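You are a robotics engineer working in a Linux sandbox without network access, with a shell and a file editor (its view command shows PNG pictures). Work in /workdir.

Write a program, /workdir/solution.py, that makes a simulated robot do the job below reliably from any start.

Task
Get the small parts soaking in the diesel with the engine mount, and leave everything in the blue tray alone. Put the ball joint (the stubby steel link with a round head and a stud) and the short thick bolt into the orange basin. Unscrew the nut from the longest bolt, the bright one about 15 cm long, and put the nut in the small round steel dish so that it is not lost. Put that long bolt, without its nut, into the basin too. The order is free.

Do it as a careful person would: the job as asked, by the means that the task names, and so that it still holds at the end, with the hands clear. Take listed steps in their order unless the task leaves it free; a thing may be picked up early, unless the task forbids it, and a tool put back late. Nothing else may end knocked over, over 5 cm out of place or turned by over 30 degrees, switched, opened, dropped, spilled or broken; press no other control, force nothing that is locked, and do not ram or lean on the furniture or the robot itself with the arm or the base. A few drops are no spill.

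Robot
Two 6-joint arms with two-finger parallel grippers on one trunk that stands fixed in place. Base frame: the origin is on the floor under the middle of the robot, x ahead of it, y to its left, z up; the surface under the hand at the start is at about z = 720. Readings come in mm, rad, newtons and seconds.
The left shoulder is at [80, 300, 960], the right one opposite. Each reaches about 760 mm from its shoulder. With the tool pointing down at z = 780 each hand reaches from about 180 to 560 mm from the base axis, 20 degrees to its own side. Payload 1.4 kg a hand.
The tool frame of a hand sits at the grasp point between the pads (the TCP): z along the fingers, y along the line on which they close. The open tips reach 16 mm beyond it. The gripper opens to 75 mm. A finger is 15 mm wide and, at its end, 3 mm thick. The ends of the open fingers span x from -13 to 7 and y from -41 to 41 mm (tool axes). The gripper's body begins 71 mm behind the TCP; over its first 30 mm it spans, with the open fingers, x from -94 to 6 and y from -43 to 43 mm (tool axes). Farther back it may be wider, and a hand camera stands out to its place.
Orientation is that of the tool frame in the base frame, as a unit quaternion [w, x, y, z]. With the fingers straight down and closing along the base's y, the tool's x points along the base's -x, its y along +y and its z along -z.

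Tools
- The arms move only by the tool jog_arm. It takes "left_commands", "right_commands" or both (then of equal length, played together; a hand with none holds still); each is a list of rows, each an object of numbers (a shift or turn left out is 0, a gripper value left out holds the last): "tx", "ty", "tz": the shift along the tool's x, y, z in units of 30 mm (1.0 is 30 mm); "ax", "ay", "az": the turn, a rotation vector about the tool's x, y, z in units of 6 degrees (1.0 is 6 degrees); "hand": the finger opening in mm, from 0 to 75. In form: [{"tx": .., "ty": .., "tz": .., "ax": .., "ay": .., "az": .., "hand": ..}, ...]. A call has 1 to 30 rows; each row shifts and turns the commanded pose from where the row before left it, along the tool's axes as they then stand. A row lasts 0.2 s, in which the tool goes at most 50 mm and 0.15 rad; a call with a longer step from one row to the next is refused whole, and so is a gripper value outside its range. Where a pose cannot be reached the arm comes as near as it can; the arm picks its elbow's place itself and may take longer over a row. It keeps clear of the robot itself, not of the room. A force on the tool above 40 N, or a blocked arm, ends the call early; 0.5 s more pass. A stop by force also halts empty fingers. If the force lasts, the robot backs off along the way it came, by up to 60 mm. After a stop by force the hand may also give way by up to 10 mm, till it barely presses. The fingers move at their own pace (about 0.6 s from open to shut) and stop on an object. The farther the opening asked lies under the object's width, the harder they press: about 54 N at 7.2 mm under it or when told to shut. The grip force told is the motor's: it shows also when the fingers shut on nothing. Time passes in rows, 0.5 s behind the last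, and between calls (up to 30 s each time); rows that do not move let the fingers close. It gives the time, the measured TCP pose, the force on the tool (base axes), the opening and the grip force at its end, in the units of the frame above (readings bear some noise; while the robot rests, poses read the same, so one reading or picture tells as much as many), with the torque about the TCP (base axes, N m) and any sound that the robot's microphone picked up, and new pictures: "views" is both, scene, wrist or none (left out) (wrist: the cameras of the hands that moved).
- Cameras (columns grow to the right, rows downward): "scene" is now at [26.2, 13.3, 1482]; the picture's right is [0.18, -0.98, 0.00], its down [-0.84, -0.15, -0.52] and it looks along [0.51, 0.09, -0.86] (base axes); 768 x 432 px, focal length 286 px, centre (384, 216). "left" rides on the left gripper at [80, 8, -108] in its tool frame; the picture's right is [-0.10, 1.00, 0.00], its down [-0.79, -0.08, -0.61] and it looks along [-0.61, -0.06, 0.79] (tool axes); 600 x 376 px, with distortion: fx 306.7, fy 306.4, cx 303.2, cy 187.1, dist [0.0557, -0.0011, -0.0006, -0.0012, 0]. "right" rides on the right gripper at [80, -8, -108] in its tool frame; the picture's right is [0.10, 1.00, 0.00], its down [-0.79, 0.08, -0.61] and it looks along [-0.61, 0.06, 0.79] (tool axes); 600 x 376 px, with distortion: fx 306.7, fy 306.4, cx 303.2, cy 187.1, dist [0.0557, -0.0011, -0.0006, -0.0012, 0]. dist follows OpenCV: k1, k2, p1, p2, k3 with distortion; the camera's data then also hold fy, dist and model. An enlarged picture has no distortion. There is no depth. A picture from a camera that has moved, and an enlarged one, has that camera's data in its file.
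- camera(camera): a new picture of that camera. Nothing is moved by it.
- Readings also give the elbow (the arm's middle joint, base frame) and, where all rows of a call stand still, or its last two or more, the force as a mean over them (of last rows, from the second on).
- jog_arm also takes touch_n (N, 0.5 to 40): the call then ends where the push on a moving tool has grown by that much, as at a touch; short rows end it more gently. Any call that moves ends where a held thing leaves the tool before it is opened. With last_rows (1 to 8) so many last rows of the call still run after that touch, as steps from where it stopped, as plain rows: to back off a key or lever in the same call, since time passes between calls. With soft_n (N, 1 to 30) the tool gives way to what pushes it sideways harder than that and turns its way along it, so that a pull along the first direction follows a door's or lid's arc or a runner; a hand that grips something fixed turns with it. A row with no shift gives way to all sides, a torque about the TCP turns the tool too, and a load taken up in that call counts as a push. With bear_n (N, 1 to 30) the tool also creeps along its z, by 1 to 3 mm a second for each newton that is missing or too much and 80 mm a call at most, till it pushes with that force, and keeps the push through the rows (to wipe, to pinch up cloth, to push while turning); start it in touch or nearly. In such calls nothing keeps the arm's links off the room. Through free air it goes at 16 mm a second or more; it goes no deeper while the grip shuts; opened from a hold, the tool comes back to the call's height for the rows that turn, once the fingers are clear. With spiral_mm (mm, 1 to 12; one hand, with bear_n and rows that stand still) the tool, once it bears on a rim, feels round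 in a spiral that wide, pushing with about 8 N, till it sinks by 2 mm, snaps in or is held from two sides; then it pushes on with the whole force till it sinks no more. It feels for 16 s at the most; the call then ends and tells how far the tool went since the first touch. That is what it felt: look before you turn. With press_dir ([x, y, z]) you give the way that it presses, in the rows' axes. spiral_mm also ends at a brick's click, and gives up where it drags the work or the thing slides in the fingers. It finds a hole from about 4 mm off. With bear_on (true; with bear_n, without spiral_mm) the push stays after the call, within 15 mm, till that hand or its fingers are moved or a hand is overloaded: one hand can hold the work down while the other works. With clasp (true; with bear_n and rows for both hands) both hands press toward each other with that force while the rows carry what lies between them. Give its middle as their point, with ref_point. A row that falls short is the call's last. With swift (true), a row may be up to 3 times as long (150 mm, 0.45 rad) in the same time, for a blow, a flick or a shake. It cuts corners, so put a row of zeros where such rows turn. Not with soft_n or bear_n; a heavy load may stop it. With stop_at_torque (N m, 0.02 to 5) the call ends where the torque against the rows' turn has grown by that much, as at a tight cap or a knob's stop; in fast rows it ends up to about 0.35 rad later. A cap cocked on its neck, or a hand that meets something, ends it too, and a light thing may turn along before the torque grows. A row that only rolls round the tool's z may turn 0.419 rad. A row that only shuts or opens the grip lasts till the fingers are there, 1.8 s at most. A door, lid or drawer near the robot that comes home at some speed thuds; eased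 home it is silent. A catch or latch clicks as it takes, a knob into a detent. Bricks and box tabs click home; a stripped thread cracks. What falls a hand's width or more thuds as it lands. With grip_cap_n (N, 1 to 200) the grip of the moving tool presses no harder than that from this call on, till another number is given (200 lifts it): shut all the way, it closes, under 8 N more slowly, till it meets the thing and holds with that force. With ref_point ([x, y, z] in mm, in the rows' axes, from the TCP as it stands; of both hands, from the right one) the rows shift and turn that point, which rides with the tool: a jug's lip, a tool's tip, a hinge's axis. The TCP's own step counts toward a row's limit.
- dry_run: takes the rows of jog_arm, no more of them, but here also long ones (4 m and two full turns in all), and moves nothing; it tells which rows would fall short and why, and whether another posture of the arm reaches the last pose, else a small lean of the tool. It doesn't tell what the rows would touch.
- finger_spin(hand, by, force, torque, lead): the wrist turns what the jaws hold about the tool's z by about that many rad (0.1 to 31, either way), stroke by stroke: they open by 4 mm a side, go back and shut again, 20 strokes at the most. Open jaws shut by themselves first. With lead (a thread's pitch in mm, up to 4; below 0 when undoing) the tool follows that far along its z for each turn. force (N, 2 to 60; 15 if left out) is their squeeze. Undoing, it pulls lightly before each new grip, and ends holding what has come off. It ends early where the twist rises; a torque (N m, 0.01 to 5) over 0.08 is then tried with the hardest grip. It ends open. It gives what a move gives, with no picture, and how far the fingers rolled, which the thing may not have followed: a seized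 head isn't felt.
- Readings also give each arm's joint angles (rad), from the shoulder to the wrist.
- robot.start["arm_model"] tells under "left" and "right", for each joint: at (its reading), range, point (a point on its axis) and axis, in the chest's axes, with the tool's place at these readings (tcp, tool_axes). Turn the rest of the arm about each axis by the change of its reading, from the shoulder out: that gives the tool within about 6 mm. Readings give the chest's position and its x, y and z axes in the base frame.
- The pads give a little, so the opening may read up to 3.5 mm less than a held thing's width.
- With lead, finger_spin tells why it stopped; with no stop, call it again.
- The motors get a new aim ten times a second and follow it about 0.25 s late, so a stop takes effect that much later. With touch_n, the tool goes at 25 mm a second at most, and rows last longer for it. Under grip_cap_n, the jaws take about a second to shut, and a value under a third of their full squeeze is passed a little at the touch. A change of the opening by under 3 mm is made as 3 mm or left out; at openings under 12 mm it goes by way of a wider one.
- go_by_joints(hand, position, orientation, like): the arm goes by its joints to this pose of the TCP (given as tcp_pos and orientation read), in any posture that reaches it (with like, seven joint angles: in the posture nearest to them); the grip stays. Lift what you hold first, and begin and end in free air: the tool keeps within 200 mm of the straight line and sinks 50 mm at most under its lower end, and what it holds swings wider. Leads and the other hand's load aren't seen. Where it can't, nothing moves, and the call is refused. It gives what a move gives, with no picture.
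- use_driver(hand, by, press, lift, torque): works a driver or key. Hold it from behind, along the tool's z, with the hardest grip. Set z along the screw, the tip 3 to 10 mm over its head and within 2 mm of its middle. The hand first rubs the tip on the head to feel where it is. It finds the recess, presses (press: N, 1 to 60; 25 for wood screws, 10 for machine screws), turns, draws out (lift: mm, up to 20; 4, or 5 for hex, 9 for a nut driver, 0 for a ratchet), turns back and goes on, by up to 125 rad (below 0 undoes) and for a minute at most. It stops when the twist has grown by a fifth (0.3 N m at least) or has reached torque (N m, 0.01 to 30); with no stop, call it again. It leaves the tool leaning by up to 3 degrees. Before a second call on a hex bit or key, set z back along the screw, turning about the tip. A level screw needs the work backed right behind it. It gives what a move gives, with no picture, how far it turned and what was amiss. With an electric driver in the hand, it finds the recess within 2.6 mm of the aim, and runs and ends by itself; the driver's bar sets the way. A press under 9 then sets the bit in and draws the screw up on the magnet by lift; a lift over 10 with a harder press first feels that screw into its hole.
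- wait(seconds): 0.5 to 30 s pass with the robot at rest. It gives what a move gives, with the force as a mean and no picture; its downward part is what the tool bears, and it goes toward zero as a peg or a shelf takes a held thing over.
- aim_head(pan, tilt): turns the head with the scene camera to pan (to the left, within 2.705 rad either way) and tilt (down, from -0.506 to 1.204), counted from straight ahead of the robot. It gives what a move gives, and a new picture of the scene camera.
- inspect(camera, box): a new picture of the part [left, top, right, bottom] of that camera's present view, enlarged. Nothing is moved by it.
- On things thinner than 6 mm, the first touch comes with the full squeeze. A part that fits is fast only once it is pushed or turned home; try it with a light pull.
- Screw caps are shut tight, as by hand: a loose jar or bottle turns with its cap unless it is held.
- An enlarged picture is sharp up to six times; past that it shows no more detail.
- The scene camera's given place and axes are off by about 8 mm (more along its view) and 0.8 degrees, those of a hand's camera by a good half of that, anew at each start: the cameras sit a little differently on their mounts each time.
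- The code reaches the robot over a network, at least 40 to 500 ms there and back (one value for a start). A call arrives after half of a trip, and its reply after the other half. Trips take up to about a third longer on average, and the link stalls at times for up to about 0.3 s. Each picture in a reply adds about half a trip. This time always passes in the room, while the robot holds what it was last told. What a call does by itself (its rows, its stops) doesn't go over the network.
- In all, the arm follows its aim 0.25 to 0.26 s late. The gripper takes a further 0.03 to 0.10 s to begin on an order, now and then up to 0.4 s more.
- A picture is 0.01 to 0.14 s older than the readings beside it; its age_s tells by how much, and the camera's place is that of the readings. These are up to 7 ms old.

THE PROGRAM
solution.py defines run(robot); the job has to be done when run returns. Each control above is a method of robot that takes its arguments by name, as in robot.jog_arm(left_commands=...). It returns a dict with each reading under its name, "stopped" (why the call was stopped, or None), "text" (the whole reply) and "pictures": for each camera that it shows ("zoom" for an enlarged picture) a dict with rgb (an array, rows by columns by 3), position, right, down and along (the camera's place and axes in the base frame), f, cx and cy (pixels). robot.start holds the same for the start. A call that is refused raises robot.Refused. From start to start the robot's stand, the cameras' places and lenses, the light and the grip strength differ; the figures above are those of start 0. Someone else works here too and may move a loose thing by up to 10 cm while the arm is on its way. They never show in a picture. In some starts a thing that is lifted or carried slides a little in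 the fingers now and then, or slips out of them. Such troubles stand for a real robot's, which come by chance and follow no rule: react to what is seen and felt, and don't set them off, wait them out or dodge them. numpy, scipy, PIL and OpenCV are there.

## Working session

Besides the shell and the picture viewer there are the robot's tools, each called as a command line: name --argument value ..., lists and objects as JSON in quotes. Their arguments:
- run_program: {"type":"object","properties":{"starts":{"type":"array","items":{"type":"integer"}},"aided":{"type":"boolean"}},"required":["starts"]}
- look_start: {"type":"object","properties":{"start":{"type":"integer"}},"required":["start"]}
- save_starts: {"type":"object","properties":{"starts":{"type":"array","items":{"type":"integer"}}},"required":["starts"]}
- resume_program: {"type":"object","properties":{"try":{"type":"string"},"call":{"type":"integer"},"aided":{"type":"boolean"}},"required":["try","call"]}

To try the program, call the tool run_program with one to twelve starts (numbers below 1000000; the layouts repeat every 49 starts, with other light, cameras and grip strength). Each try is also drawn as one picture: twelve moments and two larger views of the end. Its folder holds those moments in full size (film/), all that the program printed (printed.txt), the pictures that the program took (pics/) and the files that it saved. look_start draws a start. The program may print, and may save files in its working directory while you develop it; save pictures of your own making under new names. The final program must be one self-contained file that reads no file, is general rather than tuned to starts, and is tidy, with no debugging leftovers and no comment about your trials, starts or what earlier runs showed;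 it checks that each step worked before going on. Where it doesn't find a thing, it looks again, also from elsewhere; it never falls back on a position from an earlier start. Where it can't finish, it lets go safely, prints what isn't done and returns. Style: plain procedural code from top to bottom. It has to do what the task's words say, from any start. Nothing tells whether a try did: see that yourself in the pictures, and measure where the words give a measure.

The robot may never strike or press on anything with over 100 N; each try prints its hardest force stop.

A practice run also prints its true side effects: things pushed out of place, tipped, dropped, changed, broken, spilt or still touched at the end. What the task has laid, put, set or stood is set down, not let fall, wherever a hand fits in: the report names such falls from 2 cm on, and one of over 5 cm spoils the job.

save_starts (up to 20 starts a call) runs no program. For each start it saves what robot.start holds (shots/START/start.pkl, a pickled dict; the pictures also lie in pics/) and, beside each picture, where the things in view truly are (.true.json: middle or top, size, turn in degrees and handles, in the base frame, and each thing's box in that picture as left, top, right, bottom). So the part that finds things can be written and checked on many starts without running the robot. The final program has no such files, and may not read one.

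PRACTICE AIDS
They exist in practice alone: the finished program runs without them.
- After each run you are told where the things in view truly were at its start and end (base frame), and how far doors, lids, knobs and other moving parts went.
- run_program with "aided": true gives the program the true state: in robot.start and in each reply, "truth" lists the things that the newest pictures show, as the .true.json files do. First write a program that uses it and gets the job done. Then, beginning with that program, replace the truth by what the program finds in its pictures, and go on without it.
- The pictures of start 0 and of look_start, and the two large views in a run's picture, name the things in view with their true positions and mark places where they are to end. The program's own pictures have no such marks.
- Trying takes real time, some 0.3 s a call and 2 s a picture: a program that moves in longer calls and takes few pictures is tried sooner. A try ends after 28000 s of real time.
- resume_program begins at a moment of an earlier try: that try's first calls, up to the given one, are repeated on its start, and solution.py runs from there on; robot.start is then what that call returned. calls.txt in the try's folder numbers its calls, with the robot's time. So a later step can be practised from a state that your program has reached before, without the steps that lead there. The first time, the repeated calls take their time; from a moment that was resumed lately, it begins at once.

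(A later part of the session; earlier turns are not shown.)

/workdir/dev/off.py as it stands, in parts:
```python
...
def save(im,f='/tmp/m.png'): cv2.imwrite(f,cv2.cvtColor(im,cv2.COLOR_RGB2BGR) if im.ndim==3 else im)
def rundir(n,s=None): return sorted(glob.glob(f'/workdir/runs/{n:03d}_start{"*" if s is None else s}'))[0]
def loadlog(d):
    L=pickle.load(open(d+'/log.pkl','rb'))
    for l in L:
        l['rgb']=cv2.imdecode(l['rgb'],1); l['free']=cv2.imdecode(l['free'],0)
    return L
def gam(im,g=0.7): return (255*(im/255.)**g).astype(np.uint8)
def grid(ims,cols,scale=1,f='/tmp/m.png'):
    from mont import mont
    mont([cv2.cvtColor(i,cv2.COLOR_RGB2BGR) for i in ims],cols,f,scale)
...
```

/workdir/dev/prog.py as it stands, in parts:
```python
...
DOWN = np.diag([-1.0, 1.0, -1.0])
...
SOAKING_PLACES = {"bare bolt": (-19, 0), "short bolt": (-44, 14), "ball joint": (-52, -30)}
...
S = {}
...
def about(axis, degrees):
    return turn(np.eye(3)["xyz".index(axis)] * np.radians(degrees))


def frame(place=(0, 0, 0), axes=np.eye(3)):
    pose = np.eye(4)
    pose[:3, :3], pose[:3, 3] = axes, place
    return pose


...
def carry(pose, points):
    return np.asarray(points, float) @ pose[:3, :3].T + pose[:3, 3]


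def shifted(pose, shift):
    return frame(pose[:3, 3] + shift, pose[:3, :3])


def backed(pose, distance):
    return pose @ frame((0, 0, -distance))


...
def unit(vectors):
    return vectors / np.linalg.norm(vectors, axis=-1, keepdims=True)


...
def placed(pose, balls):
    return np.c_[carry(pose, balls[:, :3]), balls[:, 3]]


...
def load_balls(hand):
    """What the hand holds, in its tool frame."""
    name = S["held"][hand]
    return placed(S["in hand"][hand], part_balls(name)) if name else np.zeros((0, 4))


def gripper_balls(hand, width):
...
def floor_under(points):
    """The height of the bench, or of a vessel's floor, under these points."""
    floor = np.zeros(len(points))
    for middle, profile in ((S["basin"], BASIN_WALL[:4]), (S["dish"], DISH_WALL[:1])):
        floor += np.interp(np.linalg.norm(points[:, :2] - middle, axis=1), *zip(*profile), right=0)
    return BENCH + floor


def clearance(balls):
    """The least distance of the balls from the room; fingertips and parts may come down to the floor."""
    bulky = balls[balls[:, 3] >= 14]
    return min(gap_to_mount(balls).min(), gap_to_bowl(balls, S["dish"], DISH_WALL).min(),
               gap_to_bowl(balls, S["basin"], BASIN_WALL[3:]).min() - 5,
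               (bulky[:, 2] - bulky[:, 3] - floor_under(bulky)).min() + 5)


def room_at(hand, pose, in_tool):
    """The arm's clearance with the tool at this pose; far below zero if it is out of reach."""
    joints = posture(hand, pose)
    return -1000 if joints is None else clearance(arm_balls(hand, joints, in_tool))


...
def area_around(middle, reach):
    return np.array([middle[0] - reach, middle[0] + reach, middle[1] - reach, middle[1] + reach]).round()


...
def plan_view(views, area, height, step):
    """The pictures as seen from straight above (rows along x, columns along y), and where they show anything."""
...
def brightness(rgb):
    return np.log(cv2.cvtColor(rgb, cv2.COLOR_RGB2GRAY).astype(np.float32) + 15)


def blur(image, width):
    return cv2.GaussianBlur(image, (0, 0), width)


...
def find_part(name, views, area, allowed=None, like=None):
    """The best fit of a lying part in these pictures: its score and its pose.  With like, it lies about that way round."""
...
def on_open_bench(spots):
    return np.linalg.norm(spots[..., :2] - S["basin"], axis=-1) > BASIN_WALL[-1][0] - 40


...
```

View /tmp/m.png

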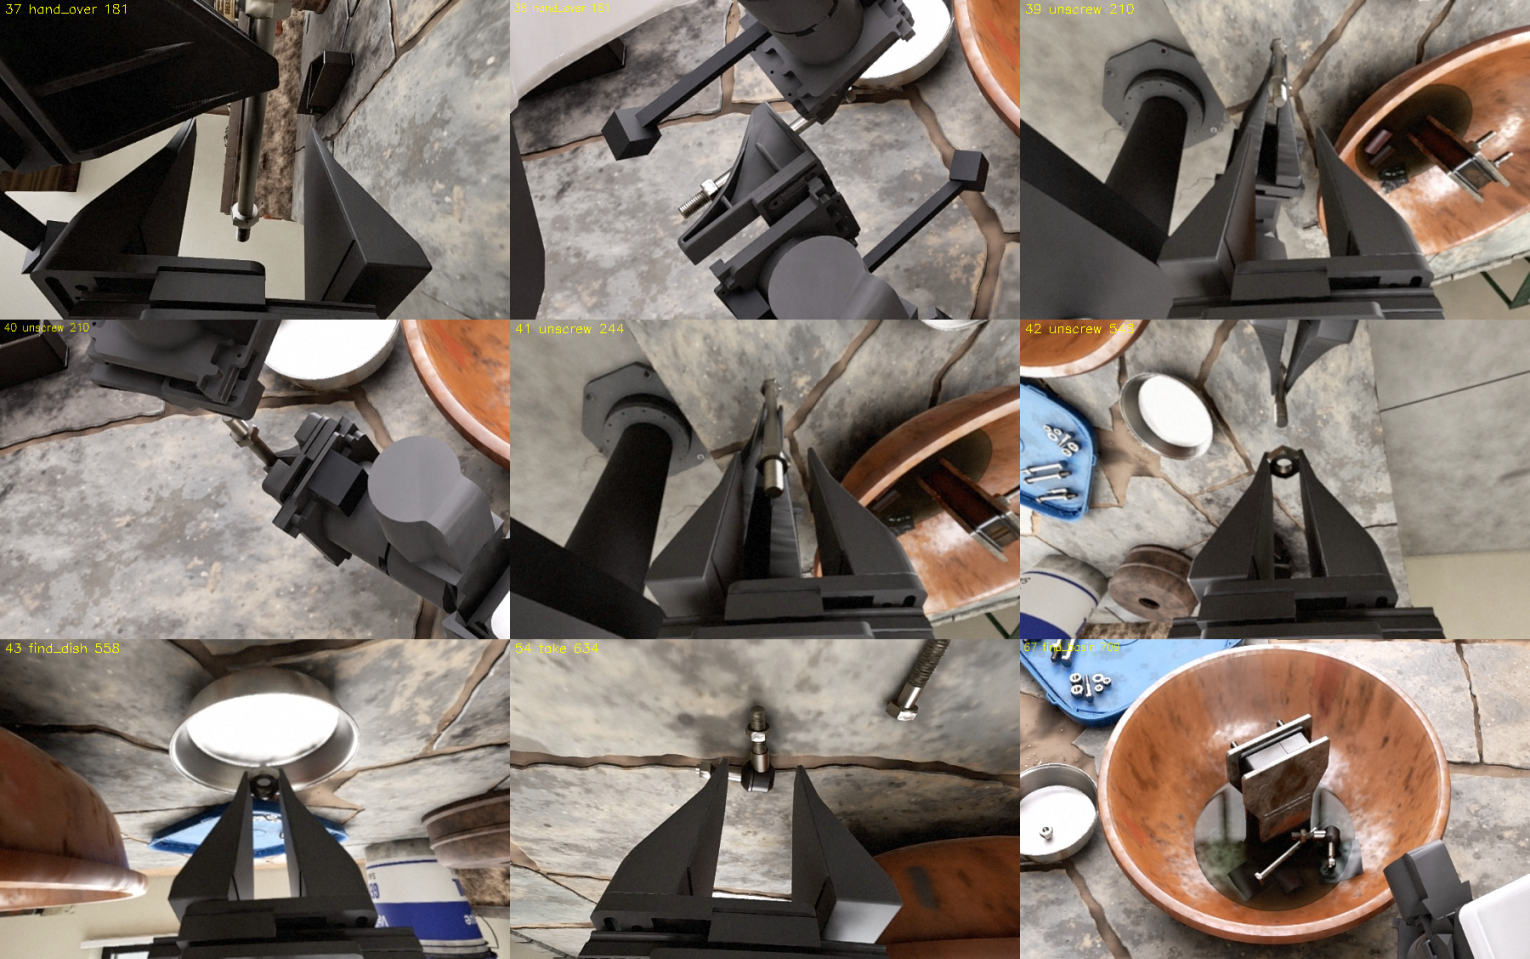

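```bash
cd /workdir/dev; cat > t2.py <<'E'
from off import *
d=rundir(19,1); S.update(pickle.load(open(d+'/S_s290.pkl','rb'))); L=loadlog(d)
A=np.array([280,700,-540,540])
far=lambda p,r:(lambda s:on_open_bench(s)&(np.linalg.norm(s[...,:2]-p,axis=-1)>r))
t=time.time()
find_part('bare bolt',L[48:54],A,on_open_bench); print(time.time()-t)
find_part('long bolt',L[48:54],A,on_open_bench)
find_part('ball joint',L[59:65],A,on_open_bench)
find_part('ball joint',L[59:65],A,far((389,-170),60))
find_part('short bolt',L[48:54],A,far((389,-170),60))
find_part('short bolt',L[59:65],A,far((389,-170),60))
E
python3 t2.py
cat > t3.py <<'E'
from off import *
d=rundir(19,3); S.update(pickle.load(open(d+'/S_s298.pkl','rb')))
print(S['dish'],S['errors']['left'],S['model']['left']['range'])
in_tool=np.vstack([gripper_balls('left',30),load_balls('left')])
inward=unit(S["model"]['left']["point"][0][:2]-S['dish']); res=[]
for sh in (-35,-20,0,20,35):
  for yaw in (-40,-20,0,20,40):
    for pitch in (20,30,40,50,60,70):
      for roll in range(-120,121,20):
        ax=about('z',yaw)@about('y',-pitch)@about('z',roll)@DOWN
        T=frame((*(S['dish']+sh*inward),0),ax); b=placed(T,in_tool); lev=(floor_under(b)+b[:,3]-b[:,2]).max()+1.5
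        T=shifted(T,(0,0,lev)); g=clearance(placed(T,in_tool))
        if g>2:
            r=room_at('left',T,in_tool)
            if r>0: res.append((round(r,1),sh,yaw,pitch,roll,round(lev),[round(room_at('left',backed(T,k),in_tool)) for k in (30,60,90)]))
res.sort(reverse=True); print(len(res)); [print(r) for r in res[:14]]
E
python3 t3.py
```

```text
bare bolt score 0.59 at [ 494. -381.  727.] yaw 100.0 roll 0 next 0.55
26.074939966201782
long bolt score 0.53 at [ 492.  -373.   728.5] yaw 100.0 roll 0 next 0.53
ball joint score 0.41 at [647. 253. 731.] yaw 220.0 roll 180 next 0.32
ball joint score 0.41 at [647. 253. 731.] yaw 220.0 roll 180 next 0.32
short bolt score 0.68 at [ 499. -415.  727.] yaw 90.0 roll 0 next 0.62
short bolt score 0.68 at [ 499. -414.  727.] yaw 90.0 roll 0 next 0.57
[719 269] [  0.    -0.     0.    -0.    -0.08  -0.    -0.01 -21.62   0.17   1.03  -0.    -0.    -0.     0.01] [[-2.58  3.02]
 [-1.54  2.06]
 [ 0.    0.  ]
 [ 0.03  3.05]
 [-1.54  1.54]
 [ 0.03  3.11]
 [-2.06  2.06]]
114
(np.float64(7.8), 0, 0, 50, 20, 742, [13, 16, 21])
(np.float64(7.8), 0, 0, 50, -20, 742, [13, 16, 21])
(np.float64(7.6), -35, -20, 60, -60, 748, [5, 9, 16])
(np.float64(7.1), -35, 20, 60, 60, 748, [4, -4, -9])
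(np.float64(6.5), 35, 40, 70, 20, 783, [15, 2, -6])
(np.float64(6.5), 35, 40, 70, 0, 786, [9, -3, -11])
(np.float64(6.5), 35, 20, 70, 20, 783, [17, 27, 37])
(np.float64(6.5), 35, 20, 70, 0, 786, [17, 27, 37])
(np.float64(6.5), 35, 20, 70, -20, 778, [16, 20, 25])
(np.float64(6.5), 35, 20, 60, 0, 761, [9, 17, 40])
(np.float64(6.5), 35, 0, 70, 20, 783, [17, 27, 37])
(np.float64(6.5), 35, 0, 70, 0, 786, [17, 27, 37])
(np.float64(6.5), 35, 0, 70, -20, 778, [15, 23, 37])
(np.float64(6.5), 35, 0, 60, 0, 761, [10, 17, 43])
```

```bash
cd /workdir/dev; cat > t4.py <<'E'
from off import *
d=rundir(19,1); S.update(pickle.load(open(d+'/S_s290.pkl','rb'))); L=loadlog(d)
A=np.array([280,780,-540,540])
def changes(before, after, area, height):
    old, new = (brightness(plan_view(views, area, height, 1)[0]) for views in (before, after))
    return blur(np.abs(blur(new-old, 1) - blur(new-old, 12)),2.5)
ims=[plan_view(L[59:65],A,728,1)[0][::-1,::-1]]
for a,b in ((30,48),(48,59)):
    c=changes(L[a:a+6],L[b:b+6],A,728); print(np.percentile(c,[50,90,99]),c.max())
    ims.append(cv2.cvtColor(np.clip(c*600,0,255).astype(np.uint8),cv2.COLOR_GRAY2RGB)[::-1,::-1])
save(np.vstack(ims))
E
python3 t4.py
```

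```text
[0.   0.03 0.4 ] 1.498589
[0.   0.01 0.39] 1.6508418
```

View /tmp/m.png

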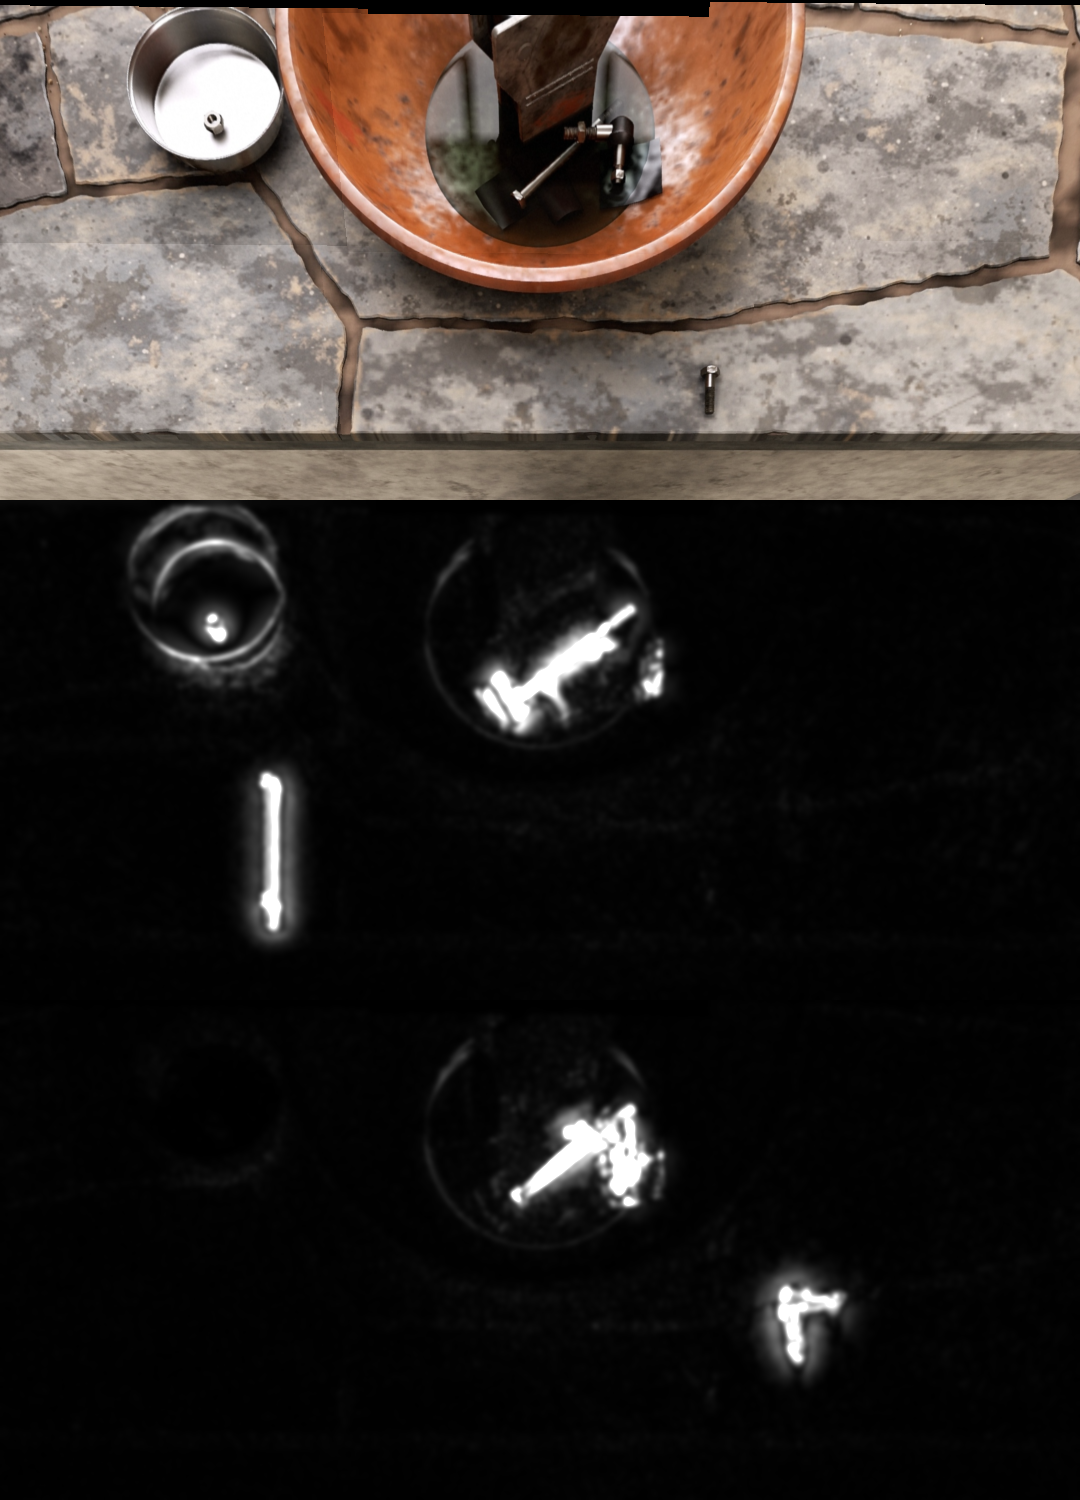

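```bash
cd /workdir/dev; cat > t5.py <<'E'
from off import *
ims=[]
for s,ck in ((1,'S_s290.pkl'),(4,'S_s281.pkl')):
    d=rundir(19,s); S.update(pickle.load(open(d+'/'+ck,'rb'))); L=loadlog(d)
    idx=[i for i,l in enumerate(L) if l['tag']=='survey'][6::6]
    for a in idx:
        im=gam(plan_view(L[a:a+6],area_around(S['basin'],125),730,0.5)[0],0.5).copy()
        A=area_around(S['basin'],125)
        for name,p in list(SOAKING_PLACES.items())+[('o',(0,0))]:
            q=carry(S['mount'],(*p,0)); cv2.circle(im,(int((q[1]-A[2])*2),int((q[0]-A[0])*2)),3,(255,255,0),-1)
        ims.append(im[::-1,::-1])
grid(ims,3)
E
python3 t5.py
```

```text
(no output)
```

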